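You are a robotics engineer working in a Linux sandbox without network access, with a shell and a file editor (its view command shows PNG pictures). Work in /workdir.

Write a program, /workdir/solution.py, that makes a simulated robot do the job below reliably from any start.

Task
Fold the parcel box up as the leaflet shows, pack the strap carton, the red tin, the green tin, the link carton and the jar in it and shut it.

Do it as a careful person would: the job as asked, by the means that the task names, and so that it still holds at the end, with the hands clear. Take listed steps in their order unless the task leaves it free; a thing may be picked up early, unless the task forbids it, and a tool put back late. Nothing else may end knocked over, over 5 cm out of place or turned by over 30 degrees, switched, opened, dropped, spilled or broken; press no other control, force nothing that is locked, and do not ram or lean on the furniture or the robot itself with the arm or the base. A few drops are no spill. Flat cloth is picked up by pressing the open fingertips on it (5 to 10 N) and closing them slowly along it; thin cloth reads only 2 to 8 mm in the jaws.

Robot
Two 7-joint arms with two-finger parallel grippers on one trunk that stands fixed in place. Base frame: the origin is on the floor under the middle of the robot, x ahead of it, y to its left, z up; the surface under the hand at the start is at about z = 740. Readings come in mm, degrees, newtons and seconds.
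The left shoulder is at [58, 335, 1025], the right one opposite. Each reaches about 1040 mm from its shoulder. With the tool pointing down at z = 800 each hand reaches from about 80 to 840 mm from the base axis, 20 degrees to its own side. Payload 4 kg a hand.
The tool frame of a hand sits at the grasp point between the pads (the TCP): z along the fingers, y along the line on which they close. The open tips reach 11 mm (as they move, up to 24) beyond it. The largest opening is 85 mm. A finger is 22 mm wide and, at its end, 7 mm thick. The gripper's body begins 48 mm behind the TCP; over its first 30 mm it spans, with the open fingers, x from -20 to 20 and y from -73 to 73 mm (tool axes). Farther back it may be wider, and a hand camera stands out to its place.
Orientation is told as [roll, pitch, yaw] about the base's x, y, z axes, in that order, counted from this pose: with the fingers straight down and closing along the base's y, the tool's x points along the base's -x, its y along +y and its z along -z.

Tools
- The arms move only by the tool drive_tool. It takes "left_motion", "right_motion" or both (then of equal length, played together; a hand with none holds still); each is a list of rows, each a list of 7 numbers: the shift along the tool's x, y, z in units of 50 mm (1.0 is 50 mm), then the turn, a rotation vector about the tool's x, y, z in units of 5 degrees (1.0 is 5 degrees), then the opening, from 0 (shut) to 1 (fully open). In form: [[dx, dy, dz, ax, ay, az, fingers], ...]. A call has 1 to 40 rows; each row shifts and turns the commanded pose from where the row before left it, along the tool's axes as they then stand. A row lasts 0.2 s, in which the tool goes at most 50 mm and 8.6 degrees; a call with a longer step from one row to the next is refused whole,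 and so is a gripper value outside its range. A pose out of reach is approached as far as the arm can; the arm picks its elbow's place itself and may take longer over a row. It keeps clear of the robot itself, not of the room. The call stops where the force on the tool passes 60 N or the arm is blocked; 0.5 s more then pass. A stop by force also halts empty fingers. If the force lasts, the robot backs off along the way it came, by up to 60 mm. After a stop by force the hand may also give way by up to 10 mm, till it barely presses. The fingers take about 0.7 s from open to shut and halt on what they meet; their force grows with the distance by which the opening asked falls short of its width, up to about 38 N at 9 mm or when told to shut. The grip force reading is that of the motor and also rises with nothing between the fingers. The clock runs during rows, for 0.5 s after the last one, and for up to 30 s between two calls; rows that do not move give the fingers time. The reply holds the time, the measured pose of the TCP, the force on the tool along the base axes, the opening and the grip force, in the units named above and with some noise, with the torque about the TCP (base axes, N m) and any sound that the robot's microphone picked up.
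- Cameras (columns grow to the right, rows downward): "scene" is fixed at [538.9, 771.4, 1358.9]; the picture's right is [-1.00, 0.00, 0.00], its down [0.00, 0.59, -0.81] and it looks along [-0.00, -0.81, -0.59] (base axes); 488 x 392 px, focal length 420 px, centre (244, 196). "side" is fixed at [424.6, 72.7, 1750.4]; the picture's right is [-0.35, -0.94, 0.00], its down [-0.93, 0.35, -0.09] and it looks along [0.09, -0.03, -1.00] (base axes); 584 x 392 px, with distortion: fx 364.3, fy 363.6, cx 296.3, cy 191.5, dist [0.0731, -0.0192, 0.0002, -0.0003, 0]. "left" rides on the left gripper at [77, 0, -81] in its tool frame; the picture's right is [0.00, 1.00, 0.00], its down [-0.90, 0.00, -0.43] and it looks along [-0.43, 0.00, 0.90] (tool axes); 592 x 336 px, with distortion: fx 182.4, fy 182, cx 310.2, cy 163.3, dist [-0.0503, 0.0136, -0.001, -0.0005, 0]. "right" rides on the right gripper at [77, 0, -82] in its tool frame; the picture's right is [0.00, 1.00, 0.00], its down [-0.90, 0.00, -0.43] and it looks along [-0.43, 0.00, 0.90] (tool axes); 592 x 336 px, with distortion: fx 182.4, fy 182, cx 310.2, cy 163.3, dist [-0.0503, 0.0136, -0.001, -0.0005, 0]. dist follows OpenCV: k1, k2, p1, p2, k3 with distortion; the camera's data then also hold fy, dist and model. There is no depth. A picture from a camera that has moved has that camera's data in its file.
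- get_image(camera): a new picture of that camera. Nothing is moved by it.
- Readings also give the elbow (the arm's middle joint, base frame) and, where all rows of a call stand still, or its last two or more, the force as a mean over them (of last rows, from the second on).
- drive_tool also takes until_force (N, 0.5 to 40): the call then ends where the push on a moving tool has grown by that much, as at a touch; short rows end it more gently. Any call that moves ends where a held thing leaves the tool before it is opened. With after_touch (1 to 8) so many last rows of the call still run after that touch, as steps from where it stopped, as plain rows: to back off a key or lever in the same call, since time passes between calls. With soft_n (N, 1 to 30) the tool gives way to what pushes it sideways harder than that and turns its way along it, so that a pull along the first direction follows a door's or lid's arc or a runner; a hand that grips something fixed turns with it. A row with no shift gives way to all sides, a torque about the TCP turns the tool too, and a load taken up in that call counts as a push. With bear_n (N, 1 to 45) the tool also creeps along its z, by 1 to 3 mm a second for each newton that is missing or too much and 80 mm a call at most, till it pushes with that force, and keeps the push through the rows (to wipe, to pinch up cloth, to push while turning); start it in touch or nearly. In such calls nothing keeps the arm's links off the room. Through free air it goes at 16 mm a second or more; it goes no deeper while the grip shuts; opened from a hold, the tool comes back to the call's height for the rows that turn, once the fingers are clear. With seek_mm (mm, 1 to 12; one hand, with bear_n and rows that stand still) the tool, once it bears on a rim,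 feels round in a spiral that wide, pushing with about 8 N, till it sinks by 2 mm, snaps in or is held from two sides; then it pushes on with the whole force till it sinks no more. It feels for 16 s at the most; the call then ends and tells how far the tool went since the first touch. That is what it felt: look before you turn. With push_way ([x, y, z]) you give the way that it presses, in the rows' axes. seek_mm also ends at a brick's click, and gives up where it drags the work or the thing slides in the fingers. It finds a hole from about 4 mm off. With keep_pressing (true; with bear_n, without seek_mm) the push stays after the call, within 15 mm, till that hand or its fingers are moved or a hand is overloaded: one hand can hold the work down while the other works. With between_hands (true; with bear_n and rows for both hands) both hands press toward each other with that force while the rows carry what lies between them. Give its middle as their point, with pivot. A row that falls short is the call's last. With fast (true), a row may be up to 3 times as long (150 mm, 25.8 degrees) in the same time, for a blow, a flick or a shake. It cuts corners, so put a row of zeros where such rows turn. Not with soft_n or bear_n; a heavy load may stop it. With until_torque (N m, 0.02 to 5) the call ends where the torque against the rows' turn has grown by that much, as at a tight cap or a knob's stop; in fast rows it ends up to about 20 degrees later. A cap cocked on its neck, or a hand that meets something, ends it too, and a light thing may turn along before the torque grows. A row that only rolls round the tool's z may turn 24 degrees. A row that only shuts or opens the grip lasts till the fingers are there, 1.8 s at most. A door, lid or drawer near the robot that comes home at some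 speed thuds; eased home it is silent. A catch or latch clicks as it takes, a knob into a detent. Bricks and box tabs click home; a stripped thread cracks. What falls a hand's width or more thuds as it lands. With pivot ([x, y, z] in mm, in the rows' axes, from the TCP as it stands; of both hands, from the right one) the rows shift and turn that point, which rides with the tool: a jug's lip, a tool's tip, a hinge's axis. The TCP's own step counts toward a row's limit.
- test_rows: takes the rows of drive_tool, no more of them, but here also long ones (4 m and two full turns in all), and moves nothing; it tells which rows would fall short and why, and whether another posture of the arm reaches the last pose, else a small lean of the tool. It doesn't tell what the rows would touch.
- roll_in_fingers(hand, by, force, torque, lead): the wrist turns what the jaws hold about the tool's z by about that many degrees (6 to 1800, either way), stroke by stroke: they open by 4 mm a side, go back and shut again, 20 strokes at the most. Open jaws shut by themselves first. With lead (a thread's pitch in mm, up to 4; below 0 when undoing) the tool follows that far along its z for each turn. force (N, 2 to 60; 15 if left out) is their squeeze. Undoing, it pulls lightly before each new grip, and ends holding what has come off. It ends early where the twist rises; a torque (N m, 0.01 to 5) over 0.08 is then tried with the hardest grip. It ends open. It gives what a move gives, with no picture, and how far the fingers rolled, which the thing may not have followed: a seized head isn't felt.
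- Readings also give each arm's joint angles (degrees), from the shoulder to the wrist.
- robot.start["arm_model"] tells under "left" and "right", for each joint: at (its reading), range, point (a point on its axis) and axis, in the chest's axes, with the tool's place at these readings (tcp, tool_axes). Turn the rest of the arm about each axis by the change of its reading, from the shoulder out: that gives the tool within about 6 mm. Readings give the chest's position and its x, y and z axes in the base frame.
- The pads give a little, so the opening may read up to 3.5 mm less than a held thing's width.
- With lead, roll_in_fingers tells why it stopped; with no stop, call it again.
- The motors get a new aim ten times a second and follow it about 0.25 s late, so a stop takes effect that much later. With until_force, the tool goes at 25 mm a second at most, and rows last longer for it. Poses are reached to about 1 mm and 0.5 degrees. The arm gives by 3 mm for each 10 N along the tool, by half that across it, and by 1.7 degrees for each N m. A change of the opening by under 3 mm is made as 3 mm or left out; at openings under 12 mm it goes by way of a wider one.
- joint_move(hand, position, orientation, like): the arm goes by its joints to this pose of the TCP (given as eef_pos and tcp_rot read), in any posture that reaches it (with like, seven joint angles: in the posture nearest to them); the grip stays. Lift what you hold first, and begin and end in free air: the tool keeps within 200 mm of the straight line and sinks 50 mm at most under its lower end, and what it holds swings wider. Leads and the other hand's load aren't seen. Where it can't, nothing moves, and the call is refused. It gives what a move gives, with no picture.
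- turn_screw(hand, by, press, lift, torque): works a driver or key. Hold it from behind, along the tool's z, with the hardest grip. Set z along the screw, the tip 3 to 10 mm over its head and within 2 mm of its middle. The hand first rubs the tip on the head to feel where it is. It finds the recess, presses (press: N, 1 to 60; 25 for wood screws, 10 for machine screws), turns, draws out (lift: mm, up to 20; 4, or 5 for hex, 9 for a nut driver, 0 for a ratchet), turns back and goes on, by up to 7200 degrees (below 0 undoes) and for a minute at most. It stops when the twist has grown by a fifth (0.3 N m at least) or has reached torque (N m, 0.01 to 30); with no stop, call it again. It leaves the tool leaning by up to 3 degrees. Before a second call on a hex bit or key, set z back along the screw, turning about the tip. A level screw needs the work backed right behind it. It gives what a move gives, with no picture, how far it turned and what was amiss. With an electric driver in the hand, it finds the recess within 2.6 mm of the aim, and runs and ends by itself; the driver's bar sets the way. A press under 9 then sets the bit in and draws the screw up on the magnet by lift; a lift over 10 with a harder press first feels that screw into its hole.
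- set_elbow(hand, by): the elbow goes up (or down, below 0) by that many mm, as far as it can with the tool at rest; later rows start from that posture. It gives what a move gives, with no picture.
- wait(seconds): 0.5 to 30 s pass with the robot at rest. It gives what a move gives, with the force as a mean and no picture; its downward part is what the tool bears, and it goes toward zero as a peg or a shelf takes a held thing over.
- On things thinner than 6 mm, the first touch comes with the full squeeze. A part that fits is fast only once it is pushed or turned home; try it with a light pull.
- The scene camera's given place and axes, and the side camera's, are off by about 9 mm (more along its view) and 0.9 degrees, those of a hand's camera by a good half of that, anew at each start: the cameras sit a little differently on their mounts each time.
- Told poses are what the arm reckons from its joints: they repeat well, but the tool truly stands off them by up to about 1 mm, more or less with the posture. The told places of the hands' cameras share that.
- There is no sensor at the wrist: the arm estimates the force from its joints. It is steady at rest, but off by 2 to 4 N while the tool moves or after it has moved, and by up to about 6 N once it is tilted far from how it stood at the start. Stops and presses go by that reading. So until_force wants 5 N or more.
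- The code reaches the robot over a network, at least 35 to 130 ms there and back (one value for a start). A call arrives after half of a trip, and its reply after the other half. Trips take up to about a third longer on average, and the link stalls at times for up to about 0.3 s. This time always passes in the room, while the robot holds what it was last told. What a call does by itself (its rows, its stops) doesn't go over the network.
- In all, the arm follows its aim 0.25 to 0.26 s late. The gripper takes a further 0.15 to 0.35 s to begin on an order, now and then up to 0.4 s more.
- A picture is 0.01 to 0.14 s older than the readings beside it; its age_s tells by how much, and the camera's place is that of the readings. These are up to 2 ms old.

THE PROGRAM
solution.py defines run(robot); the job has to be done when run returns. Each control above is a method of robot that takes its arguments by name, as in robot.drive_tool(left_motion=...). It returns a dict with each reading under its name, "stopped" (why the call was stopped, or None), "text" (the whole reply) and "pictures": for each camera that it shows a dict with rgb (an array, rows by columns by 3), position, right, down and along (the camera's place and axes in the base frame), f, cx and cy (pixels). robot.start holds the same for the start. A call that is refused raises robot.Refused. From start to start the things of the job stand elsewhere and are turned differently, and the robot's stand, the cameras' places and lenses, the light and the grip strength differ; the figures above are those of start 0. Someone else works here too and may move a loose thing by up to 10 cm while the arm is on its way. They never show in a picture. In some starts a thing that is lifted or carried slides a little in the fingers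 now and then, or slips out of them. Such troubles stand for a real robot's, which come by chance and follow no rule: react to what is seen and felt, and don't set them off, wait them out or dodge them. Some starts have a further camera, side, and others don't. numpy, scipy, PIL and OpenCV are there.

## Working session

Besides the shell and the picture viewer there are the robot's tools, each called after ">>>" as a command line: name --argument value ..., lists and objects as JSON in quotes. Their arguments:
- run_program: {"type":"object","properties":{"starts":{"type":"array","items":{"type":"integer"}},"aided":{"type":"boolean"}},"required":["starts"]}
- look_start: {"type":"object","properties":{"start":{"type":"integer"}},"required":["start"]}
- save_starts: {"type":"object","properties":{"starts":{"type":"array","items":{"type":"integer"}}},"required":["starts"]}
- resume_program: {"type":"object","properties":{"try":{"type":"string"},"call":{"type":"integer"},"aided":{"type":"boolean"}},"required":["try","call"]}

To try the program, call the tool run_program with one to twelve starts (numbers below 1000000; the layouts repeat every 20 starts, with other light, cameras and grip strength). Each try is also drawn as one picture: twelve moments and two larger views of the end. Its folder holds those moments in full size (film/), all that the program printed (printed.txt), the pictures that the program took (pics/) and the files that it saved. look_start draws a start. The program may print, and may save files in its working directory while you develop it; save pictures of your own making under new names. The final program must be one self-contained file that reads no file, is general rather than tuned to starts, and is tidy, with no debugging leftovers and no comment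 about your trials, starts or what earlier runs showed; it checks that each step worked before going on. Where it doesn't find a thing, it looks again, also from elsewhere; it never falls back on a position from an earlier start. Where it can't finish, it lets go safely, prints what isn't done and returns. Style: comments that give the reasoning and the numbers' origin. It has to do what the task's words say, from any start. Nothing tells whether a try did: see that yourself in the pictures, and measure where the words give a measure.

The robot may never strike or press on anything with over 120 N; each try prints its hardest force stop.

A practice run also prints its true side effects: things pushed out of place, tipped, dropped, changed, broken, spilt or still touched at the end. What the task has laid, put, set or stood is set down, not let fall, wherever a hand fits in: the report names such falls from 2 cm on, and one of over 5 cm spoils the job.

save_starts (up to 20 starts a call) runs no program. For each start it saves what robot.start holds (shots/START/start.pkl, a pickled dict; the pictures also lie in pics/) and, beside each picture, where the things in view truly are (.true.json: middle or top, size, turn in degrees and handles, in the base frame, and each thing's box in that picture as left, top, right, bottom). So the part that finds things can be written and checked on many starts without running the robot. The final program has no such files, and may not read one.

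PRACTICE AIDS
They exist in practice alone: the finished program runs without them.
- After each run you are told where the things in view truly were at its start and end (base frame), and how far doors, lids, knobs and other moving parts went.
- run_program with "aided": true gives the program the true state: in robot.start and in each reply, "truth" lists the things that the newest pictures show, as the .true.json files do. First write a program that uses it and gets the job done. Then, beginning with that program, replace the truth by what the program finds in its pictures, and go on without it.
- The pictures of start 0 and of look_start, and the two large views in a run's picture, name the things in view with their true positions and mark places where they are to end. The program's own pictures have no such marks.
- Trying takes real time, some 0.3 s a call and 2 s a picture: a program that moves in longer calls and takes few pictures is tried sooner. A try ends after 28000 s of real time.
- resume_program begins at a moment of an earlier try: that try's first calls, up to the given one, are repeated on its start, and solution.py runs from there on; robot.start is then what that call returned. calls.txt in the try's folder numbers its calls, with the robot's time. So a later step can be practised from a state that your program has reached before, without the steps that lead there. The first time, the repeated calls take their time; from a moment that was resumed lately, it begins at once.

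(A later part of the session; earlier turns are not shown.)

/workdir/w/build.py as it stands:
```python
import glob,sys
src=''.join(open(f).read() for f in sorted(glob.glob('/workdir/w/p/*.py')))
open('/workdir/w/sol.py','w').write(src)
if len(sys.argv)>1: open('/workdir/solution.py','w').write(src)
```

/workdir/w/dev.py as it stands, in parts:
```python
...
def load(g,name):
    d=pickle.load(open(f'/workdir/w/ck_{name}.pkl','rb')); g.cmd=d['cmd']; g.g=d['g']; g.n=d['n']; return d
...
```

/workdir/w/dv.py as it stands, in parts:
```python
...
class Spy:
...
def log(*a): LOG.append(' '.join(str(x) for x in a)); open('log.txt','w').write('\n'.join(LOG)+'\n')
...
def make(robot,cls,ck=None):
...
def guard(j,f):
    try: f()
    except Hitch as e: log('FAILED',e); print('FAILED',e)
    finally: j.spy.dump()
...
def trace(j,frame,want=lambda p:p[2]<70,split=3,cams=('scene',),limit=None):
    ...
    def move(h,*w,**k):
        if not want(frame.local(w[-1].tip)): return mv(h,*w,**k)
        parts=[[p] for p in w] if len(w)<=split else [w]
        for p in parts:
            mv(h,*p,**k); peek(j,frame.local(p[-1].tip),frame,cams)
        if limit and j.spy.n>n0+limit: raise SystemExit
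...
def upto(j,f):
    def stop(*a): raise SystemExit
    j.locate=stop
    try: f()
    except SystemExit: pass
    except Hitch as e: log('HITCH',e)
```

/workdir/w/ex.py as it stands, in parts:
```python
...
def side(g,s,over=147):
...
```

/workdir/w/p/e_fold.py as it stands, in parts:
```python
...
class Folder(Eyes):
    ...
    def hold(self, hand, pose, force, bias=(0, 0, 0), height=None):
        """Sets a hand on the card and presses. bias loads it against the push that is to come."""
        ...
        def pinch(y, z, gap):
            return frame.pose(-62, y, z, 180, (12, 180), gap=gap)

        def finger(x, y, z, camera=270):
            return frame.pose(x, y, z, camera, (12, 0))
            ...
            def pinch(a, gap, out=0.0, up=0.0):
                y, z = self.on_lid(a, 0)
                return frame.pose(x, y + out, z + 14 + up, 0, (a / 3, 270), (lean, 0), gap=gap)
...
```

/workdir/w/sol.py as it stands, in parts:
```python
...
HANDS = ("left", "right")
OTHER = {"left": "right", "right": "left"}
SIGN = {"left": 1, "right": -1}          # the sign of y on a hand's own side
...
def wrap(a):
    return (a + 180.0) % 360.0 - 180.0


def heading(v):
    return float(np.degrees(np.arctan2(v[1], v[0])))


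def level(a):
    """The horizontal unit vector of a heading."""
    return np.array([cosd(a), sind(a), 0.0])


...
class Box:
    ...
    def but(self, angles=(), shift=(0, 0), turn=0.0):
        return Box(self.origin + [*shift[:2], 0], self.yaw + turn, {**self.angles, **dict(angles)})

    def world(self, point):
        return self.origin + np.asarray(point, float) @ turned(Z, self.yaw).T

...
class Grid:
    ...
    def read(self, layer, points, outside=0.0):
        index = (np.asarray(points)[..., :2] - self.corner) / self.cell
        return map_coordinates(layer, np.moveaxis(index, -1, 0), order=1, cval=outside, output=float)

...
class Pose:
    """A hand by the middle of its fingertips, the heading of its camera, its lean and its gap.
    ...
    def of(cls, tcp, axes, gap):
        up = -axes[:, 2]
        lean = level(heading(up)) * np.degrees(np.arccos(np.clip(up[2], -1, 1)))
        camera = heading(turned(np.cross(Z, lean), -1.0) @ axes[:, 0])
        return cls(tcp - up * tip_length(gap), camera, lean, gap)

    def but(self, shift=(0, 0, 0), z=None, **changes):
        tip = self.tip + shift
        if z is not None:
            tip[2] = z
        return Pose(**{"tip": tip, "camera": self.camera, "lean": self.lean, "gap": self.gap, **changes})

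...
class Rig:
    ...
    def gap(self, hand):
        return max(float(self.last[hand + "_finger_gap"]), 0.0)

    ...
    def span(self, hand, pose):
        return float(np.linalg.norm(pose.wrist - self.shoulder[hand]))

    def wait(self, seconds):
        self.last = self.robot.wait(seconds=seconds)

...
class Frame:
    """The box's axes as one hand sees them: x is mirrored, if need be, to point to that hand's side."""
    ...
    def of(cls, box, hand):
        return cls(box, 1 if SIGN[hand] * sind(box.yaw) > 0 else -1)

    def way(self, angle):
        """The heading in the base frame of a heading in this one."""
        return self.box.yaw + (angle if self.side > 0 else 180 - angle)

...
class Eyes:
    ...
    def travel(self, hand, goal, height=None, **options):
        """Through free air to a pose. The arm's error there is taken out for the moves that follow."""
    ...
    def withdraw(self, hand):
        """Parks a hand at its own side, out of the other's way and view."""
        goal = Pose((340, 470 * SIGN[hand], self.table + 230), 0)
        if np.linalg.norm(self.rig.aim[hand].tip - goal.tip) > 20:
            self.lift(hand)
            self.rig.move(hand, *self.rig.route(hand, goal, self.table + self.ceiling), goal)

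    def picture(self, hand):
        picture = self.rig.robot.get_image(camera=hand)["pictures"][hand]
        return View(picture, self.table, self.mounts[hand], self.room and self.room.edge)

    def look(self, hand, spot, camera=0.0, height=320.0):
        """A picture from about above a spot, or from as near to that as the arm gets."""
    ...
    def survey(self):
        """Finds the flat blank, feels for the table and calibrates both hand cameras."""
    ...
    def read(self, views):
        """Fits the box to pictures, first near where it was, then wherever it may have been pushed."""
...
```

```bash
cd /workdir/w; cat p/e_fold.py
```

```text
# ---------------------------------------------------------------------------------------------
# Folding.
# ---------------------------------------------------------------------------------------------
# A crease that is held at an angle for 6 s comes to rest at 0.6 of it.
SETTLE, KEEP = 6.5, 0.6
GIVE = 9.0                               # arms and card give: a crease bends that much less than asked
HALF_X, HALF_Y = 11.0, 7.0               # the shut fingertips' half size along the tool's x and y
STIFFNESS = 3.0                          # N for each mm that the tool is asked into a thing


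def lowest(pose):
    """How far the fingertips' lowest corner lies under their middle."""
    return HALF_X * abs(pose.axes[2, 0]) + (HALF_Y + pose.gap / 2) * abs(pose.axes[2, 1])


def standing(pose):
    """The pose raised so that its lowest corner is where its middle was."""
    return pose.but(Z * lowest(pose))


class Folder(Eyes):
    """The steps of the leaflet."""

    def attempt(self, what, step, *arguments):
        """Runs a step until it reports that it worked. After a hitch the box is looked at afresh."""
        self.doubts = {}
        for number in range(TRIES):
            try:
                if step(*arguments, number):
                    return
            except (Hitch, self.rig.robot.Refused) as hitch:
                print(f"{what}: {hitch}")
                self.locate()
        raise Hitch(f"{what} did not work")

    def begin(self, frame, waiting):
        """Takes the working hand to where it waits, clear of the place that the other will hold."""
        self.withdraw(frame.other)
        self.travel(frame.hand, waiting)

    def hold(self, hand, pose, force, bias=(0, 0, 0), height=None):
        """Sets a hand on the card and presses. bias loads it against the push that is to come."""
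        pose = standing(pose)
        self.travel(hand, pose.but(Z * 5), height)
        self.rig.move(hand, pose.but(-Z * force / STIFFNESS), step=3, still=3)
        felt = self.rig.force(hand)[2]
        if felt < 0.3 * force:
            raise Hitch("the holding hand found nothing to press on")
        # A leaning hand is softer, so the rest of the way goes by the force that the first part gave.
        self.rig.move(hand, pose.but(bias - Z * force / STIFFNESS * min(force / felt, 2)), step=3, still=2)

    def reaching_lean(self, frame, x, y):
        """The least lean toward its own side with which a hand reaches a spot on the table."""
        return next((tilt for tilt in range(0, 22, 2)
                     if self.rig.span(frame.hand, frame.pose(x, y, 0, 0, (tilt, 0))) < FARTHEST), 22)

    def pusher(self, frame, crease, outward, lean=0.0, flank=False):
        """Poses of the shut fingers by where their face is: how far out from a crease, and how high.

        The face is a finger's back, which takes least room but has a ledge 6 mm from the tip, or
        else the flat flank. The fingers lean in a little, so that this face meets the table.
        """
        camera = outward if flank else 0 if outward % 180 else frame.ahead

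        def at(out, z):
            x, y, _ = np.array([*crease, 0]) + level(outward) * (out + (HALF_X if flank else HALF_Y))
            return standing(frame.pose(x, y, z, camera, (1, outward + 180), (lean, 0)))
        return at

    def lift_edge(self, hand, at, depth, way, seconds=0.0):
        """Lifts a flat panel's edge along a way, given as (out, z) for no push, and lets it down again.

        No finger gets under 3 mm card, but friction lifts an edge that is pressed with 15 to 20 N.
        """
        outward = at(1, 0).tip - at(0, 0).tip
        for start in (5, 8, 11):
            self.travel(hand, at(depth + start + 2, 6), 50 if start > 5 else None)
            self.rig.move(hand, at(depth + start, -5), step=3, still=1)
            self.rig.move(hand, at(depth - 12, -5), step=4, still=2)
            preload = 12 * float(np.clip(19 / max(self.rig.force(hand) @ outward, 1), 1, 1.7))
            self.rig.move(hand, at(depth - preload, -4), step=4, still=1)
            self.rig.move(hand, *[at(out - preload * share, z) for out, z, share in way], step=4.5, still=1)
            caught = self.rig.lag(hand) @ outward > 2.5
            if caught and seconds:
                self.rig.wait(seconds)
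            top = way[-1][1]
            self.rig.move(hand, at(depth - 6, top + 4), at(depth + 14, top - 4), step=10)
            if caught:
                return
        raise Hitch("the card's edge did not come up")

    def bend_panel(self, hand, at, depth, angle):
        """Gets under a panel that stands off the table, bends it to an angle and lets it set."""
        arm, scale = 0.72 * depth, depth / WALL
        self.rig.move(hand, at(depth + 8, 5), step=12)
        self.rig.move(hand, at(depth - 2, 6), at(30.5 * scale, 17 * scale), at(15.5 * scale, 25 * scale),
                      *[at(arm * cosd(a) - 1.5 * sind(a), 1.5 + arm * sind(a) + 1.5 * cosd(a))
                        for a in np.linspace(90, angle, 6)], step=4.5)
        self.rig.wait(SETTLE)
        self.rig.move(hand, at(0, depth), at(20, depth + 15), step=10)

    def crease(self, hand, name, at, depth, angle):
        """Folds a side, a wing or the flap while the other hand holds."""
        self.doubts[name] = (0, 120)
        if self.box.angles.get(name, 0) < 15:
            # Lifted to about 50 degrees, it springs back to about 25.
            self.lift_edge(hand, at, depth, [(depth * cosd(a), 0.3 + (depth - 7) * sind(a) + min(a / 3, 2), 1 - a / 120)
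                                             for a in range(4, 49, 4)])
        else:
            self.travel(hand, at(depth + 8, depth))
        self.bend_panel(hand, at, depth, angle)
        self.box.angles[name] = KEEP * (angle - GIVE)

    def freest(self, frame, spots):
        """The first of some spots for the fingers that has room around it, else the one with most."""
        room = self.room.clearance([frame.point(*spot) for spot in spots])
        return spots[int(np.argmax(np.minimum(room, 30)))]

    def hold_across(self, frame, x, y, bias=0.0):
        """The other hand presses with two fingertips, so that the card can't turn, leaning out of the way."""
        self.hold(frame.other, frame.pose(x, y, CARD, 0, (25, 180), gap=51), 34, bias * level(frame.way(0)))

    def fold_side(self, side, number):
        """Beyond about 140 degrees the ears meet the flat walls and bend back, so the side stops there."""
        frame, name = Frame(self.box, side), ("side", side)
        _, y = self.freest(frame, [(165, y) for y in (0, -15, 15, -30, 30, -45, 45)])
        self.begin(frame, frame.pose(175, y, 130, frame.ahead))
        self.hold_across(frame, -45, y)
        self.crease(frame.hand, name, self.pusher(frame, (SIDE_X, y), 0), WALL, 160)
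        self.doubts.update({(ear, side): (-45, 6) for ear in ("front ear", "back ear")})
        self.locate()
        return self.box.angles[name] > 75

    def fold_ears(self, side, number):
        """The ears stand upright on the side; the fingers sweep each of them round, inward.

        They push low down and flat on: higher up they would tip the side in and jam the ear on the card.
        """
        frame = Frame(self.box, side)
        names = {-1: ("front ear", side), 1: ("back ear", side)}
        self.doubts = {**{name: (-45, 120) for name in names.values()}, ("side", side): (60, 105)}
        self.begin(frame, frame.pose(175, 0, 130, frame.ahead))
        self.hold_across(frame, -45, 0)
        for end, name in names.items():
            now = self.box.angles.get(name, 0)
            if now > 70:
                continue

            def at(a, z=8.0):
                along, behind = np.array([-sind(a), end * cosd(a)]), np.array([cosd(a), end * sind(a)])
                x, y = [SIDE_X, end * EAR_Y] + 36 * along + (HALF_X + CARD / 2) * behind
                return frame.pose(x, y, z, end * max(a, 0) + 180 * (end * sind(frame.ahead) < 0))
            self.travel(frame.hand, at(min(now, 0) - 25, 60), 70)
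            self.rig.move(frame.hand, *[at(a) for a in np.linspace(min(now, 0) - 25, 145, 20)], step=9)
            self.rig.wait(SETTLE)
            self.rig.move(frame.hand, *[at(a) for a in range(130, 69, -15)], at(70, 70), step=12)
            self.box.angles[name] = 87
        # The ears' sweep leaves the side leaning out; it stays where it is pushed, within a few degrees.
        square = self.pusher(frame, (SIDE_X, 0), 0)
        self.travel(frame.hand, square(25, 28), 70)
        self.rig.move(frame.hand, square(-0.5, 28), step=4, still=4)
        self.rig.move(frame.hand, square(25, 28), step=12)
        self.locate()
        return min(self.box.angles[name] for name in names.values()) > 65

    def plan_slide(self, ideal, spots, supported):
        """The best place near the ideal x to which the box slides without touching anything.

        spots need room for the fingers there, and the supported points must be on the table.
        """
        box, room = self.box, self.room
        rim = box.carry(RIM_PANEL, RIM_PLACE)
        rim = box.local(rim[rim[:, 2] < self.table + 30][::3])
        askew = wrap(2 * (box.yaw + 90)) / 2
        options = []
        for turn in np.linspace(0, -askew, 1 + int(abs(askew) / 4)):
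            for dx in range(-200, 201, 10):
                for dy in range(-140, 141, 20):
                    goal = box.but(shift=(dx, dy), turn=turn)
                    cost = (abs(goal.origin[0] - ideal) + 0.5 * abs(goal.origin[1]) + 3 * abs(askew + turn)
                            + 0.15 * np.hypot(dx, dy) + 20 * bool(dx or dy or turn)
                            + 20 * max(0, 15 - room.inside(goal.world([*supported, *spots])).min())
                            + 10 * max(0, 30 - room.clearance(goal.world(spots)).min()))
                    options.append((cost, dx, dy, turn))
        # What already lies close to the card may stay so, but mustn't come closer.
        least = np.minimum(room.clearance(box.world(rim)) - 2, 8)
        for _, dx, dy, turn in sorted(options):
            way = [box.but(shift=(dx * t, dy * t), turn=turn * t).world(rim) for t in np.linspace(1, 0, 12, False)]
            if all(np.all(room.clearance(points) >= least) for points in way):
                return box.but(shift=(dx, dy), turn=turn)
        return box

    def map_room(self):
        """Looks to both sides of the box for what stands there now."""
        views = []
        for hand in HANDS:
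            self.withdraw(OTHER[hand])
            views += [self.look(hand, self.box.world((0, 50, 0)) + Y * SIGN[hand] * out, camera * SIGN[hand], 380)
                      for out, camera in ((150, -90), (40, 0))]
        box, share = self.read(views)
        if share > 0.55:
            self.box = box
        self.room = Room(views, self.box)

    def slide(self, ideal, spots, supported, number):
        """Takes the box by a side wall and slides it to where the next steps are in reach."""
        self.map_room()
        goal = self.plan_slide(ideal(self.room.edge(0)), np.array(spots, float), np.array(supported, float))
        start, turn = self.box, goal.yaw - self.box.yaw
        if np.linalg.norm(goal.origin - start.origin) < 5 and abs(turn) < 2:
            return True
        hand = "left" if start.origin[1] + goal.origin[1] > 0 else "right"
        self.withdraw(OTHER[hand])

        def grip(t, z=22.0, gap=0.0):
            frame = Frame.of(start.but(shift=(goal.origin - start.origin) * t, turn=turn * t), hand)
            return frame.pose(SIDE_X, 10, z, frame.ahead, gap=gap)
        self.travel(hand, grip(0, 60, 36))
        self.rig.move(hand, grip(0, gap=36), step=12)
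        self.rig.move(hand, grip(0), still=4)
        self.rig.move(hand, *[grip(t) for t in np.linspace(0.2, 1, 5)], step=10, still=1)
        self.rig.move(hand, grip(1, gap=30), still=4)
        self.box = goal
        self.locate()
        return np.linalg.norm(self.box.origin - goal.origin) < 20 or number > 0

    def roll_front(self, frame):
        """Rolls the front wall, its top and the inner wall over the ears, and stays on the inner wall."""
        hand, lean = frame.hand, self.reaching_lean(frame, 0, -180)
        at = self.pusher(frame, (0, -BASE_Y), 270, lean, flank=True)
        self.begin(frame, at(105, 130))
        self.hold(frame.other, frame.pose(-15, 52, CARD, -30, (30, 150)), 30, -10 * level(frame.way(90)))
        if self.box.angles.get("front", 0) < 25:
            # A first lift curls the card, so that its edge then meets the fingers 15 mm from their tip.
            self.lift_edge(hand, at, -FRONT_EDGE - BASE_Y, [(90, 12, 1), (86, 26, 1), (79, 34, 0.8), (71, 41, 0.7)], 4)
            self.rig.move(hand, at(98, 1), step=12)
            # The edge then rides on the fingers' face, up and over. Pushed lower down, the front
            # wall would go past upright and lever the sides apart.
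            way = [at(88 * cosd(a) - 12, 88 * sind(a) - 4.5 - a / 12) for a in np.linspace(4, 75, 13)]
            way += [at(-8, 78), at(-26, 76), at(-40, 64)]
        else:
            # Once it has been rolled and let go, it stays curled, with its edge some 65 mm up.
            self.travel(hand, at(75, 50))
            way = [at(35, 58), at(10, 64), at(-12, 64), at(-30, 58)]
        self.rig.move(hand, *way, standing(frame.pose(0, -33, 47, 270, (max(12, lean), 0))), step=5)
        here = self.rig.aim[frame.other]
        self.rig.move(frame.other, here.but(8 * level(frame.way(90)) - 14 * here.axes[:, 2]), step=20)
        self.rig.move(frame.other, here.but(-60 * level(frame.way(0)) + 120 * Z))

    def lock_front(self, frame):
        """One hand squeezes both walls together, which sets the tabs over their slots; the other presses."""
        def pinch(y, z, gap):
            return frame.pose(-62, y, z, 180, (12, 180), gap=gap)

        def finger(x, y, z, camera=270):
            return frame.pose(x, y, z, camera, (12, 0))
        # The inner finger first comes down close to the fold, which squares the narrow top and pushes
        # the ears down. Else the inner wall would bend over them and leave the tabs too high.
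        self.travel(frame.other, pinch(-65.5, 62, 23))
        self.rig.move(frame.other, pinch(-65.5, 36, 23), step=3, still=2)
        self.rig.move(frame.hand, finger(0, -28, 36), finger(0, -26, 19), step=4)
        # The squeeze needs the lever of the wall's edge, and follows that edge down its arc.
        self.rig.move(frame.other, pinch(-62, 50, 30), pinch(-53, 50, 54), pinch(-53, 20, 54), step=8)
        self.rig.move(frame.other, pinch(-56, 14, 43), pinch(-59, 9, 32), pinch(-61, 8, 25), step=2, still=1)
        self.rig.move(frame.hand, finger(0, -24, 80), finger(35, -64, 80, 0), step=15)
        self.rig.move(frame.other, pinch(-64, 9, 14), pinch(-65, 9, 0), step=2, still=4)
        self.hold(frame.hand, finger(35, -64, 47, 0), 35, height=80)
        self.rig.move(frame.other, pinch(-65, 9, 40), still=5)
        self.rig.move(frame.other, pinch(-65, 110, 40))

    def fold_front(self, number):
        frame = Frame.of(self.box, "left" if self.box.world((0, -120, 0))[1] > 0 else "right")
        self.doubts = {"front": (0, 90)}
        pressed = self.box.angles.get("front", 0) > 80
        if pressed:                                  # it stands, but a tab has not been heard to take
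            self.withdraw(frame.other)
            for x in (58, -58):
                self.hold(frame.hand, frame.pose(x, -64, 46, 0), 38, height=70)
                self.lift(frame.hand)
        else:
            self.rig.clicks = 0
            self.roll_front(frame)
            self.lock_front(frame)
            self.box.angles["front"] = 90 if self.rig.clicks else 50
        self.locate()
        return self.box.angles["front"] > 80 and (self.rig.clicks >= 2 or pressed)

    def fold_wing(self, side, number):
        frame, name = Frame(self.box, side), ("wing", side)
        _, y = self.freest(frame, [(153, y) for y in (189, 178, 200, 168, 210)])
        self.begin(frame, frame.pose(165, y, 130, frame.ahead))
        self.hold_across(frame, -30, y, 5)
        self.crease(frame.hand, name, self.pusher(frame, (WING_X, y), 0), TUCK, 162 + 3 * number)
        self.locate(150)
        return self.box.angles[name] > 84

    def lid_frame(self):
        """The frame of the hand that is nearer to the flap, and where along the flap it works."""
        frame = Frame.of(self.box, "left" if self.box.world((0, FLAP_Y, 0))[1] > 0 else "right")
        x = next((x for x in (0, 20, 40) if not self.reaching_lean(frame, x, 292)), 55)
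        return frame, x, self.reaching_lean(frame, x, 292)

    def fold_flap(self, number):
        """The flap is left short of square: its spring against the front wall keeps the lid shut."""
        frame, x, lean = self.lid_frame()
        at = self.pusher(frame, (x, FLAP_Y), 90, lean)
        self.begin(frame, at(TUCK + 7, 130))
        self.hold(frame.other, frame.pose(x - 10, 145, CARD, 20, (30, 200)), 32, 8 * level(frame.way(90)))
        self.crease(frame.hand, "flap", at, TUCK, 120)
        self.locate(150)
        return self.box.angles["flap"] > 58

    def hold_front(self, frame):
        """The other hand grips the front wall, so that the box can neither turn nor tip."""
        grip = frame.pose(-55, -65.5, 18, 180, (12, 180))
        self.travel(frame.other, grip.but(Z * 44, gap=36))
        self.rig.move(frame.other, grip.but(gap=36), step=12)
        self.rig.move(frame.other, grip, still=5)
        self.rig.move(frame.other, grip.but(-3 * Z))

    def hold_corner(self, frame):
        """The other hand presses on a front corner, where the lid and its wings pass it."""
        self.hold(frame.other, frame.pose(-110, -61, 42.5, 180, (20, 180)), 22)

    @staticmethod
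    def on_lid(back, lid, out=LID):
        """y and z of the point on the lid's outer face that lies out mm from its crease."""
        both = back + lid
        return (BASE_Y + WALL * cosd(back) + out * cosd(both) + CARD / 2 * sind(both),
                CARD / 2 + WALL * sind(back) + out * sind(both) - CARD / 2 * cosd(both))

    def swing_lid(self, frame, x, lean, lid):
        """Pushes the back wall upright and the lid on to an angle, lets both set and eases off."""
        def at(y, z):
            # The camera's side of the fingers is straight for 70 mm, so the lid's edge slides along it.
            return frame.pose(x, y + HALF_X, z, 90, (1.5, 270), (lean, 0))
        now = self.box.angles["back"], self.box.angles["lid"]
        y, z = self.on_lid(*now)
        self.travel(frame.hand, at(min(y + 28, 252), max(z - 40, 8)))
        # The fingers rise faster than the lid's edge: friction then pulls the lid straight, not crooked.
        way = [at(y, z - below) for back, below in zip(np.linspace(now[0], 90, 7), np.linspace(36, 10, 7))
               for y, z in [self.on_lid(back, now[1] + 6)] if z - below > 8]
        over = [at(*self.on_lid(90, a, 116)) for a in (25, 45, lid) if now[1] + 10 < a <= lid]
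        self.rig.move(frame.hand, *way, *over, step=8)
        self.rig.wait(SETTLE)
        self.box.angles.update(back=KEEP * 90, lid=KEEP * lid)
        away = [at(*self.on_lid(back, KEEP * lid, 116)) for back in (85, 70, 55, 42)]
        self.rig.move(frame.hand, *over[-2::-1], *away, away[-1].but(z=self.table + self.ceiling), step=10)

    def raise_back(self, number):
        """Lifts the lid by its flap, which creases the back wall, then pushes that wall upright."""
        self.doubts = {"back": (0, 90), "lid": (-9, 60)}
        frame, x, lean = self.lid_frame()
        self.begin(frame, frame.pose(x, FLAP_Y, self.ceiling, 0, (lean, 0)))
        self.hold_front(frame)
        self.ceiling = 215.0
        if self.box.angles.get("back", 0) < 12:
            def pinch(a, gap, out=0.0, up=0.0):
                y, z = self.on_lid(a, 0)
                return frame.pose(x, y + out, z + 14 + up, 0, (a / 3, 270), (lean, 0), gap=gap)
            self.travel(frame.hand, pinch(0, 46, 4, 40))
            self.rig.move(frame.hand, pinch(0, 46, 4), step=12)
            self.rig.move(frame.hand, pinch(0, 0), still=4)
            self.rig.move(frame.hand, *[pinch(a, 0) for a in range(5, 46, 5)], step=10)
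            self.rig.wait(SETTLE)
            self.rig.move(frame.hand, *[pinch(a, 0) for a in (38, 31, 24)], step=10)
            self.rig.move(frame.hand, pinch(24, 46), still=4)
            self.rig.move(frame.hand, pinch(24, 46, 4, 60), step=15)
            self.box.angles.update(back=18, lid=0)
        self.swing_lid(frame, x, lean, 0)
        self.locate()
        return self.box.angles["back"] > 35

    def fold(self):
        for side in SIDES:
            self.attempt("folding a side", self.fold_side, side)
        for side in SIDES[::-1]:
            self.attempt("folding two ears", self.fold_ears, side)
        facing = sind(self.box.yaw) < 0              # the front wall is toward the robot
        self.attempt("sliding the box", self.slide, lambda edge: 440 if facing else 490, [(0, -182, 0)],
                     [(x, y, 0) for x in (-80, 80) for y in (-145, 110)])
        self.attempt("folding the front", self.fold_front)
        self.attempt("sliding the box", self.slide, lambda edge: 410 if facing else 560,
                     [(-153, 189, 0), (153, 189, 0), (-40, 292, 0), (40, 292, 0)],
                     [(x, y, 0) for x in (-100, 100) for y in (-60, 260)])
        for side in SIDES:
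            self.attempt("folding a wing", self.fold_wing, side)
        self.attempt("folding the flap", self.fold_flap)
        self.attempt("raising the back wall", self.raise_back)
```

```bash
cd /workdir/w; cat ../solution.py; ./lg 1 | cut -c1-230 | tail -32
```

```text
import sys; sys.path.insert(0,'/workdir/w')
from dv import *
import dv
def run(robot):
    j=make(robot,Folder,'/workdir/runs/063_start5/ck6.pkl')
    frame=Frame.of(j.box,"left" if j.box.world((0, -120, 0))[1] > 0 else "right")
    trace(j,frame,split=0,want=lambda p:p[2]<53 and p[1]<0 and p[2]>6.5,cams=('scene','side'))
    upto(j,j.fold)
== /workdir/runs/071_start5
STEP 6 call 154 t=378 folding the front []
  [  -0.  -139.9   41.2] n165 l[-14.1  53.2   7.7] F[-2.8  8.3 23. ] r[   0.4 -145.5   42.7] F[ 2.1 -5.6  3.2] | [1.  3.8 1. ] 0.3 t0 front=4 top=42 inner=15 S-=86 FE-=83 FE+=81
  [  -0.  -184.7   37.2] n169 l[-14.1  52.8   7.7] F[-3.   7.7 23.6] r[  -0.4 -185.3   39. ] F[0.5 1.1 0.6] | [1.  2.8 1. ] 0.3 t0 top=21 S-=86 FE-=83
  [ -0.  -33.   48.5] n174 l[-13.9  52.3   7.7] F[-2.9  7.5 23.7] r[ -0.7 -34.2  51.9] F[-0.1 -1.3  5.8] | [1.  2.8 1. ] 0.3 t0 front=91 top=70 inner=13 S-=86 FE-=98 FE+=99
  [-62.  -65.5  36. ] n180 l[-61.4 -61.1  43.9] F[-1.7  4.4 13.6] g26.0 r[  0.3 -34.4  49.3] F[0.6 1.1 2.2] | [1.  2.8 2. ] 0.3 t0 front=85 top=96 inner=8 S-=90 FE-=89 S+=90 FE+=89
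  [  0. -26.  19.] n184 l[-61.3 -62.   41.4] F[-0.5  1.   1.2] g22.8 r[ -1.5 -25.3  20.1] F[0.1 2.3 5.2] | [1.  2.8 1. ] 0.3 t0 front=88 top=98 inner=40 S-=90 FE-=90 S+=90 FE+=90
  [  0. -26.  19.] n186 l[-61.3 -62.   41.4] F[-0.5  1.   1.2] g22.8 r[ -1.5 -25.3  20.1] F[0.1 2.3 5.2] | [1.  2.8 1. ] 0.3 t0 front=88 top=98 inner=40 S-=90 FE-=90 S+=90 FE+=90
  [-62. -53.  20.] n189 l[-62.1 -52.6  18.5] F[-0.4  1.   1.6] g54.1 r[ -1.5 -25.3  19.8] F[-0.8  2.   4.5] | [1.  2.8 1. ] 0.3 t0 front=88 top=98 inner=40 S-=90 FE-=90 S+=90 FE+=90
  [-62. -61.   8.] n192 l[-61.5 -59.1   9.2] F[-0.9  2.4  4.5] g25.3 r[ -0.1 -27.4  16.9] F[ 0.3 -0.5 -1.9] | [ 2.  -0.2  1. ] 0.3 t0 front=89 top=98 inner=60 S-=90 FE-=90 S+=90 FE+=90
  [-62. -65.   9.] n196 l[-61.7 -64.4   8.8] F[-0.7  1.5  3.6] g23.7 r[ 34.9 -66.4  77.9] F[-0.9 -0.1 -0.5] | [ 2.  -5.2  2. ] 0.3 t0 front=88 top=92 inner=67 S-=89 FE-=90 S+=90 FE+=90
  [ 35.  -64.   37.6] n202 l[-62.1 -64.7   7.9] F[-1.4  0.6  1.3] g17.9 r[ 32.8 -62.8  47.4] F[ 0.9 -0.4 17.3] | [ 2.  -2.2  1. ] 0.3 t0 front=89 top=78 inner=90 S-=88 FE-=90 S+=90 FE+=90
  [ 35. -64.  26.] n205 l[-62.2 -64.8   7.9] F[-2.   0.9  0.7] g17.7 r[ 32.7 -62.6  46.9] F[ 5.7 -4.2 40.7] | [ 1.  -2.2  1. ] 0.3 t0 front=89 top=77 inner=91 S-=88 FE-=90 S+=89 FE+=90
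  [-62. -65.   9.] n208 l[-62.1 -65.2   7.8] F[-1.6  0.   1.7] g39.6 r[ 32.6 -62.7  46.9] F[ 6.1 -4.5 40.6] | [ 1.  -2.2  1. ] 0.3 t0 front=89 top=78 inner=90 S-=88 FE-=90 S+=89 FE+=90
```

```bash
cd /workdir/w; python3 - <<'E'
s=open('p/e_fold.py').read()
old=s[s.index("        self.rig.move(frame.hand, finger(0, -24, 80), finger(35, -64, 80, 0), step=15)"):s.index("    def fold_front")]
new='''        # The tabs may dig into the base on their way. With the base held down, the rising grip draws them clear.
        self.rig.move(frame.hand, finger(0, -22, 12), finger(0, -22, -4), step=6)
        self.rig.move(frame.other, pinch(-64, 9, 14), pinch(-65, 9, 0), step=2, still=4)
        for z in (14, 19, 24):
            if self.rig.gap(frame.other) > 12.5:
                self.rig.move(frame.other, pinch(-65, z, 0), step=2, still=5)
        self.rig.move(frame.other, pinch(-65, 9, 0), step=3)
        self.rig.move(frame.hand, finger(0, -24, 80), finger(35, -64, 80, 0), step=15)
        self.hold(frame.hand, finger(35, -64, 47, 0), 35, height=80)
        self.rig.move(frame.other, pinch(-65, 2, 0), step=3)
        self.rig.move(frame.other, pinch(-65, 9, 40), still=5)
        self.rig.move(frame.other, pinch(-65, 110, 40))

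'''
s=s.replace(old,new)
open('p/e_fold.py','w').write(s)
E
python3 build.py
cat > ../solution.py <<'E'
import sys; sys.path.insert(0,'/workdir/w')
from dv import *
import dv
def run(robot):
    j=make(robot,Folder,'/workdir/runs/063_start5/ck6.pkl')
    frame=Frame.of(j.box,"left" if j.box.world((0, -120, 0))[1] > 0 else "right")
    trace(j,frame,split=0,want=lambda p:p[2]<53 and p[1]<0 and p[1]>-100,cams=('scene','side'))
    upto(j,j.fold)
E
```

```text
(no output)
```

>>> resume_program --try "runs/063_start5" --call 154 --aided true

```text
start 5: the program ran to its end; ended at 486 s after 67 calls; force stops 0; side effects: post roll is still touched; picture: runs/072_start5/film.png
truly, at the start (base frame, mm): parcel box middle [444.0, -42.0, 741.0], turned -102.0 degrees; strap carton middle [380.0, 196.0, 749.0], turned -115.0 degrees; parcel box inside top [446.0, -42.0, 743.0], turned -102.0 degrees; red tin middle [611.0, 256.0, 752.0], turned -151.0 degrees; green tin middle [448.0, -223.0, 752.0], turned 117.0 degrees; link carton middle [684.0, -258.0, 749.0], turned -71.0 degrees; jar middle [435.0, -393.0, 754.0], turned 143.0 degrees; parcel box left back ear middle [559.0, 64.0, 741.0], turned to 0.0 degrees (shut 90.0, open 0.0); parcel box left side middle [471.0, 83.0, 741.0], turned to 0.0 degrees (shut 90.0, open 0.0); parcel box left lid wing middle [644.0, 36.0, 741.0], turned to 0.0 degrees (shut 90.0, open 0.0); parcel box back wall middle [533.0, -61.0, 741.0], turned to -0.0 degrees (shut 90.0, open 0.0); parcel box left front ear middle [380.0, 102.0, 741.0], turned to -0.0 degrees (shut 90.0, open 0.0); parcel box right back ear middle [506.0, -186.0, 741.0], turned to 0.0 degrees (shut 90.0, open 0.0); parcel box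 right lid wing middle [595.0, -195.0, 741.0], turned to 0.0 degrees (shut 90.0, open 0.0); parcel box lid middle [617.0, -79.0, 741.0], turned to -0.0 degrees (shut 90.0, open 0.0); parcel box right side middle [417.0, -167.0, 741.0], turned to 0.0 degrees (shut 90.0, open 0.0)
truly, at the end (base frame, mm): parcel box middle [512.0, -7.0, 741.0], turned -90.0 degrees; strap carton middle [380.0, 196.0, 749.0], turned -115.0 degrees; parcel box inside top [514.0, -7.0, 743.0], turned -90.0 degrees; red tin middle [611.0, 256.0, 752.0], turned -151.0 degrees; green tin middle [448.0, -223.0, 752.0], turned 117.0 degrees; link carton middle [684.0, -258.0, 749.0], turned -71.0 degrees; jar middle [435.0, -393.0, 754.0], turned 143.0 degrees; parcel box wall top middle [447.0, -7.0, 784.0], turned to 90.8 degrees (shut 90.0, open 0.0); parcel box inner wall middle [450.0, -7.0, 763.0], turned to 88.3 degrees (shut 90.0, open 0.0); parcel box front wall middle [443.0, -7.0, 763.0], turned to 90.6 degrees (shut 90.0, open 0.0); parcel box right side middle [512.0, -113.0, 763.0], turned to 89.8 degrees (shut 90.0, open 0.0); parcel box left front ear middle [446.0, 73.0, 763.0], turned to 90.3 degrees (shut 90.0, open 0.0); parcel box left side middle [512.0, 100.0, 763.0], turned to 89.3 degrees (shut 90.0, open 0.0); parcel box right back ear middle [580.0, -89.0, 763.0], turned to 84.7 degrees (shut 90.0, open 0.0); parcel box left back ear middle [580.0, 76.0, 763.0], turned to 84.6 degrees (shut 90.0, open 0.0); parcel box back wall middle [603.0, -7.0, 742.0], turned to -0.0 degrees (shut 90.0, open 0.0)
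truly, parts that move: parcel box left back ear turns from 90 (shut) to 0 (open) degrees: 0 at the start, 0 to 84.9 on the way, 84.6 at the end; parcel box left side turns from 90 (shut) to 0 (open) degrees: 0 at the start, 0 to 90.3 on the way, 89.3 at the end; parcel box left lid wing turns from 90 (shut) to 0 (open) degrees: 0 at the start, 0 to 0.1 on the way, 0.1 at the end; parcel box back wall turns from 90 (shut) to 0 (open) degrees: -0 at the start, -0 to 1.2 on the way, -0 at the end; parcel box left front ear turns from 90 (shut) to 0 (open) degrees: -0 at the start, -0 to 98.9 on the way, 90.3 at the end; parcel box right back ear turns from 90 (shut) to 0 (open) degrees: 0 at the start, 0 to 85 on the way, 84.7 at the end; parcel box right lid wing turns from 90 (shut) to 0 (open) degrees: 0 at the start, 0 to 0 on the way, 0 at the end; parcel box lid turns from 90 (shut) to 0 (open) degrees: -0 at the start, -0.1 to 0.1 on the way, -0.1 at the end
```

```bash
cd /workdir/w; ./lg 1 | cut -c1-200 | tail -18
```

```text
== /workdir/runs/072_start5
STEP 6 call 154 t=378 folding the front []
  [ -0.  -33.   48.5] n170 l[-14.2  52.2   7.8] F[-3.   6.8 23.6] r[ -1.1 -34.   52.2] F[-1.8 -2.2  3.7] | [1.  2.8 1. ] 0.3 t0 front=91 top=70 inner=13 S-=85 FE-=98 FE+=99
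  [-62.  -65.5  36. ] n177 l[-61.3 -60.6  43.9] F[-2.   3.4 13.5] g25.5 r[  0.2 -34.3  49.7] F[0.3 1.5 0.2] | [1.  3.8 1. ] 0.3 t0 front=88 top=97 inner=8 S-=90 FE-=91 S+=90 FE+=90
  [  0. -26.  19.] n180 l[-61.3 -62.5  41.2] F[-0.9  1.4  7.9] g24.8 r[ -1.3 -24.4  24. ] F[-1.5  0.9  5. ] | [1.  2.8 1. ] 0.3 t0 front=88 top=98 inner=34 S-=90 FE-=90 S+=90 FE+=90
  [-62. -53.  20.] n183 l[-62.  -53.1  20.6] F[-1.1 -0.2  0.8] g54.1 r[ -1.2 -24.2  24. ] F[-1.5  1.1  5.4] | [1.  2.8 1. ] 0.3 t0 front=88 top=98 inner=34 S-=90 FE-=90 S+=90 FE+=90
  [-62. -61.   8.] n186 l[-61.5 -61.5   8.5] F[-1.4  1.8  1.3] g35.2 r[ -0.  -27.   20.5] F[-0.6  0.1 -1.5] | [ 4.  -4.2  2. ] 0.3 t0 front=88 top=97 inner=58 S-=90 FE-=90 S+=90 FE+=90
  [ -0. -22.  -4.] n189 l[-61.7 -62.1   9.2] F[-2.2 -1.7  1.8] g26.9 r[ -0.4 -21.9   2.7] F[2.  0.9 9.7] | [ 4.  -4.2  1. ] 0.3 t0 front=89 top=97 inner=58 S-=90 FE-=90 S+=90 FE+=90
  [-62. -65.   9.] n192 l[-61.3 -64.2   8.1] F[-1.7  1.3 -4.2] g22.8 r[ -0.4 -22.    3. ] F[ 2.3  0.3 10.7] | [ 4.  -4.2  2. ] 0.3 t0 front=88 top=90 inner=72 S-=89 FE-=90 S+=90 FE+=90
  [-62. -65.  14.] n195 l[-61.4 -65.   11.6] F[-2.6 -0.5 -8.6] g18.4 r[ -0.7 -20.6   5. ] F[ 1.3  1.  12.8] | [ 4.  -3.2  3. ] 0.3 t1 front=88 top=79 inner=88 back=1 S-=89 FE-=90 S+=90 FE+=90
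  [-62. -65.  19.] n198 l[-61.9 -65.1  16.2] F[ -3.2   0.8 -10.4] g16.1 r[ -1.  -19.9   7.2] F[ 1.7  0.2 16.2] | [ 4.  -2.2  6. ] 0.3 t2 front=89 top=75 inner=96 S-=89 FE-=90 S+=90 FE+=90
  [-62. -65.  24.] n201 l[-62.2 -66.4  20.9] F[ -3.3  -0.9 -11.4] g9.7 r[ -1.3 -18.4   8.4] F[ 1.2  1.7 17.5] | [ 3.  -1.2  7. ] -0.7 t3 front=90 top=71 inner=109 S-=89 FE-=90 S+=90 FE+=90
  [-62. -65.   9.] n204 l[-61.  -65.5  12.4] F[-4.2 -4.3  2.2] g9.7 r[  0.5 -17.9   3.1] F[-0.1  5.9  8.9] | [ 5.  -0.2  1. ] -0.7 t0 front=90 top=72 inner=108 S-=89 FE-=90 S+=90 FE+=90
   TXT 209 heard: click, click
  [ 35.  -64.   37.6] n211 l[-61.5 -63.2  11.1] F[-0.8  2.1  4.3] g9.7 r[ 35.  -62.4  48. ] F[ 3.7 -1.3 23.7] | [4.  2.8 2. ] 0.3 t0 front=90 top=81 inner=99 S-=89 FE-=90 S+=90 FE+=90
  [ 35. -64.  32.] n214 l[-61.6 -63.2  10.8] F[-0.6  2.9  3.7] g9.7 r[ 34.9 -62.2  47.7] F[ 4.8 -2.6 34. ] | [4.  2.8 2. ] 0.3 t0 front=90 top=84 inner=97 S-=89 FE-=90 S+=90 FE+=90
  [-62. -65.   2.] n217 l[-61.7 -63.3   9.8] F[-2.3 -0.  16.3] g9.7 r[ 34.7 -62.2  47.1] F[ 3.9 -1.8 31.6] | [4.  2.8 2. ] 0.3 t0 front=90 top=90 inner=90 S-=89 FE-=90 S+=90 FE+=90
  [-62. -65.   9.] n220 l[-61.8 -64.9   9.9] F[-0.8  0.5  0.8] g39.6 r[ 34.3 -61.5  47.2] F[ 4.8 -2.1 31.2] | [4.  2.8 1. ] 0.3 t0 front=91 top=91 inner=88 S-=89 FE-=90 S+=90 FE+=90
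```

```bash
cd /workdir/w; sed -i 's/finger(0, -22, 12), finger(0, -22, -4), step=6/finger(0, -22, 12), finger(0, -22, -9), step=6/; s/for z in (14, 19, 24):/for z in (14, 19, 24, 29):/' p/e_fold.py; python3 build.py; python3 - <<'E'
import glob,pickle,os,sys
sys.path.insert(0,'/workdir/w')
import sol
for f in sorted(glob.glob('/workdir/runs/*/pics.pkl')):
    try:
        P=pickle.load(open(f,'rb'))
        n=sum(1 for p in P if p.get('cam') in('left','right'))
        if n>6: print(f.split('/')[3],n,end='; ')
    except Exception as e: print(f,'ERR',end='; ')
E
ls /workdir/shots | tr '\n' ' '; ls /workdir/w; cat show.py mont.py
```

```text
040_start12 8; 040_start7 8; 041_start0 22; 042_start0 11; 043_start0 18; 044_start0 46; 046_start0 40; 050_start0 36; 050_start7 14; 060_start0 18; 063_start1 40; 063_start14 38; 063_start5 28; 063_start7 30; 0 1 10 11 12 13 14 15 16 17 18 19 2 3 4 5 6 7 8 9 __pycache__
a.png
all_scene0.png
all_scene1.png
all_side0.png
all_side1.png
b.png
build.py
c.png
ck_ajar.pkl
ck_backup.pkl
ck_down.pkl
ck_dragged.pkl
ck_ears.pkl
ck_flap.pkl
ck_front.pkl
ck_front2.pkl
ck_over.pkl
ck_pinched.pkl
ck_rolled.pkl
ck_sides.pkl
ck_tucked.pkl
ck_up.pkl
ck_upright.pkl
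ck_wings.pkl
dev.py
dv.py
ex.py
grip.png
lg
mont.py
ortho.npy
ortho.py
outl.py
p
q18.pkl
rect.py
show.py
sol.py
t.py
t2.py
t3.py
t4.py
truth17.pkl
up.py
"show.py run idx... : pictures with card/bare classes"
import sys,glob,pickle
from sol import *
d=sorted(glob.glob(f'/workdir/runs/{sys.argv[1]}*'))[-1]; P=pickle.load(open(d+'/pics.pkl','rb'))
T=[]
for i in map(int,sys.argv[2:]):
    p=P[i]; v=View(p,740.); w,t,l=v.warmth,v.tint,v.light
    im=np.asarray(p['rgb']).copy(); r=np.log(im[...,0]+6.)-np.log(im[...,2]+6.); a=np.polyfit(w.ravel(),r.ravel(),1); print(i,p['cam'],'cool,span',a[::-1].round(2))
    k=np.stack([np.clip(w,0,1.5)*170,np.clip(t*2+.5,0,1)*255,np.clip(1-w,0,1)*255],-1).astype(np.uint8)
    T.append(np.vstack([im,k]))
cv2.imwrite('/workdir/w/a.png',cv2.resize(np.hstack(T),None,fx=.7,fy=.7,interpolation=cv2.INTER_AREA)[...,::-1])
import sys,glob,os
from PIL import Image, ImageDraw
# mont.py run cols scale pattern [l t r b]
d=sorted(glob.glob('/workdir/runs/*'))[-1] if sys.argv[1]=='.' else glob.glob(f'/workdir/runs/{sys.argv[1]}*')[0]
cols=int(sys.argv[2]); s=float(sys.argv[3])
fs=sorted(f for p in sys.argv[4].split(',') for f in glob.glob(f'{d}/{p}.png'))
ims=[Image.open(f).convert('RGB') for f in fs]
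if len(sys.argv)>5: ims=[i.crop(tuple(int(a) for a in sys.argv[5:9])) for i in ims]
ims=[i.resize((int(i.width*s),int(i.height*s)),Image.BICUBIC) for i in ims]
w=max(i.width for i in ims); h=max(i.height for i in ims)
M=Image.new('RGB',(w*min(cols,len(ims)),h*((len(ims)+cols-1)//cols)))
for k,(i,f) in enumerate(zip(ims,fs)):
    ImageDraw.Draw(i).text((3,3),os.path.basename(f)[:-4],fill=(255,255,0)); M.paste(i,((k%cols)*w,(k//cols)*h))
M.save('/workdir/w/a.png'); print(M.size,len(fs))
```

```bash
cd /workdir/w; cat > ../solution.py <<'E'
import sys; sys.path.insert(0,'/workdir/w')
from dv import *
import dv
def run(robot):
    j=make(robot,Folder)
    def go():
        j.survey()
        for hand in HANDS:
            j.withdraw(OTHER[hand])
            for x in (400,650):
                j.look(hand,(x,300*SIGN[hand]),0,380)
            for n in ('strap carton','red tin','green tin','link carton','jar'):
                t=j.spy.T.get(n)
                if not t or (t['centre'][1]>0)!=(hand=='left'): continue
                for cam in (0,):
                    p=Pose((*t['centre'][:2],740+75),wrap(2*t['yaw'])/2 if 'carton' in n else 0,gap=80)
                    if not 262<j.rig.span(hand,p)<725: log('span',n,j.rig.span(hand,p)); p=p.but(z=740+110) if j.rig.span(hand,p)>700 else p.but(40*level(heading(p.tip-j.rig.shoulder[hand])))
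                    try: j.travel(hand,p); j.rig.wait(0.5); j.picture(hand)
                    except Hitch as e: log('H',n,e)
    guard(j,go)
E
python3 -c "
import json;print(json.dumps([t for t in json.load(open('/workdir/shots/0/pics/000_side.true.json'))][:1])[:400]) " 2>&1 | tail -1; python3 - <<'E'
import json,glob
f=glob.glob('/workdir/shots/0/**/*side.true.json',recursive=True)[0]
d=json.load(open(f)); d=d if isinstance(d,list) else list(d.values())[0]
for t in d:
    if 'parcel' not in t['name']: print(t)
E
```

```text
["time_s"]Traceback (most recent call last):
  File "<stdin>", line 4, in <module>
TypeError: 'float' object is not iterable
```

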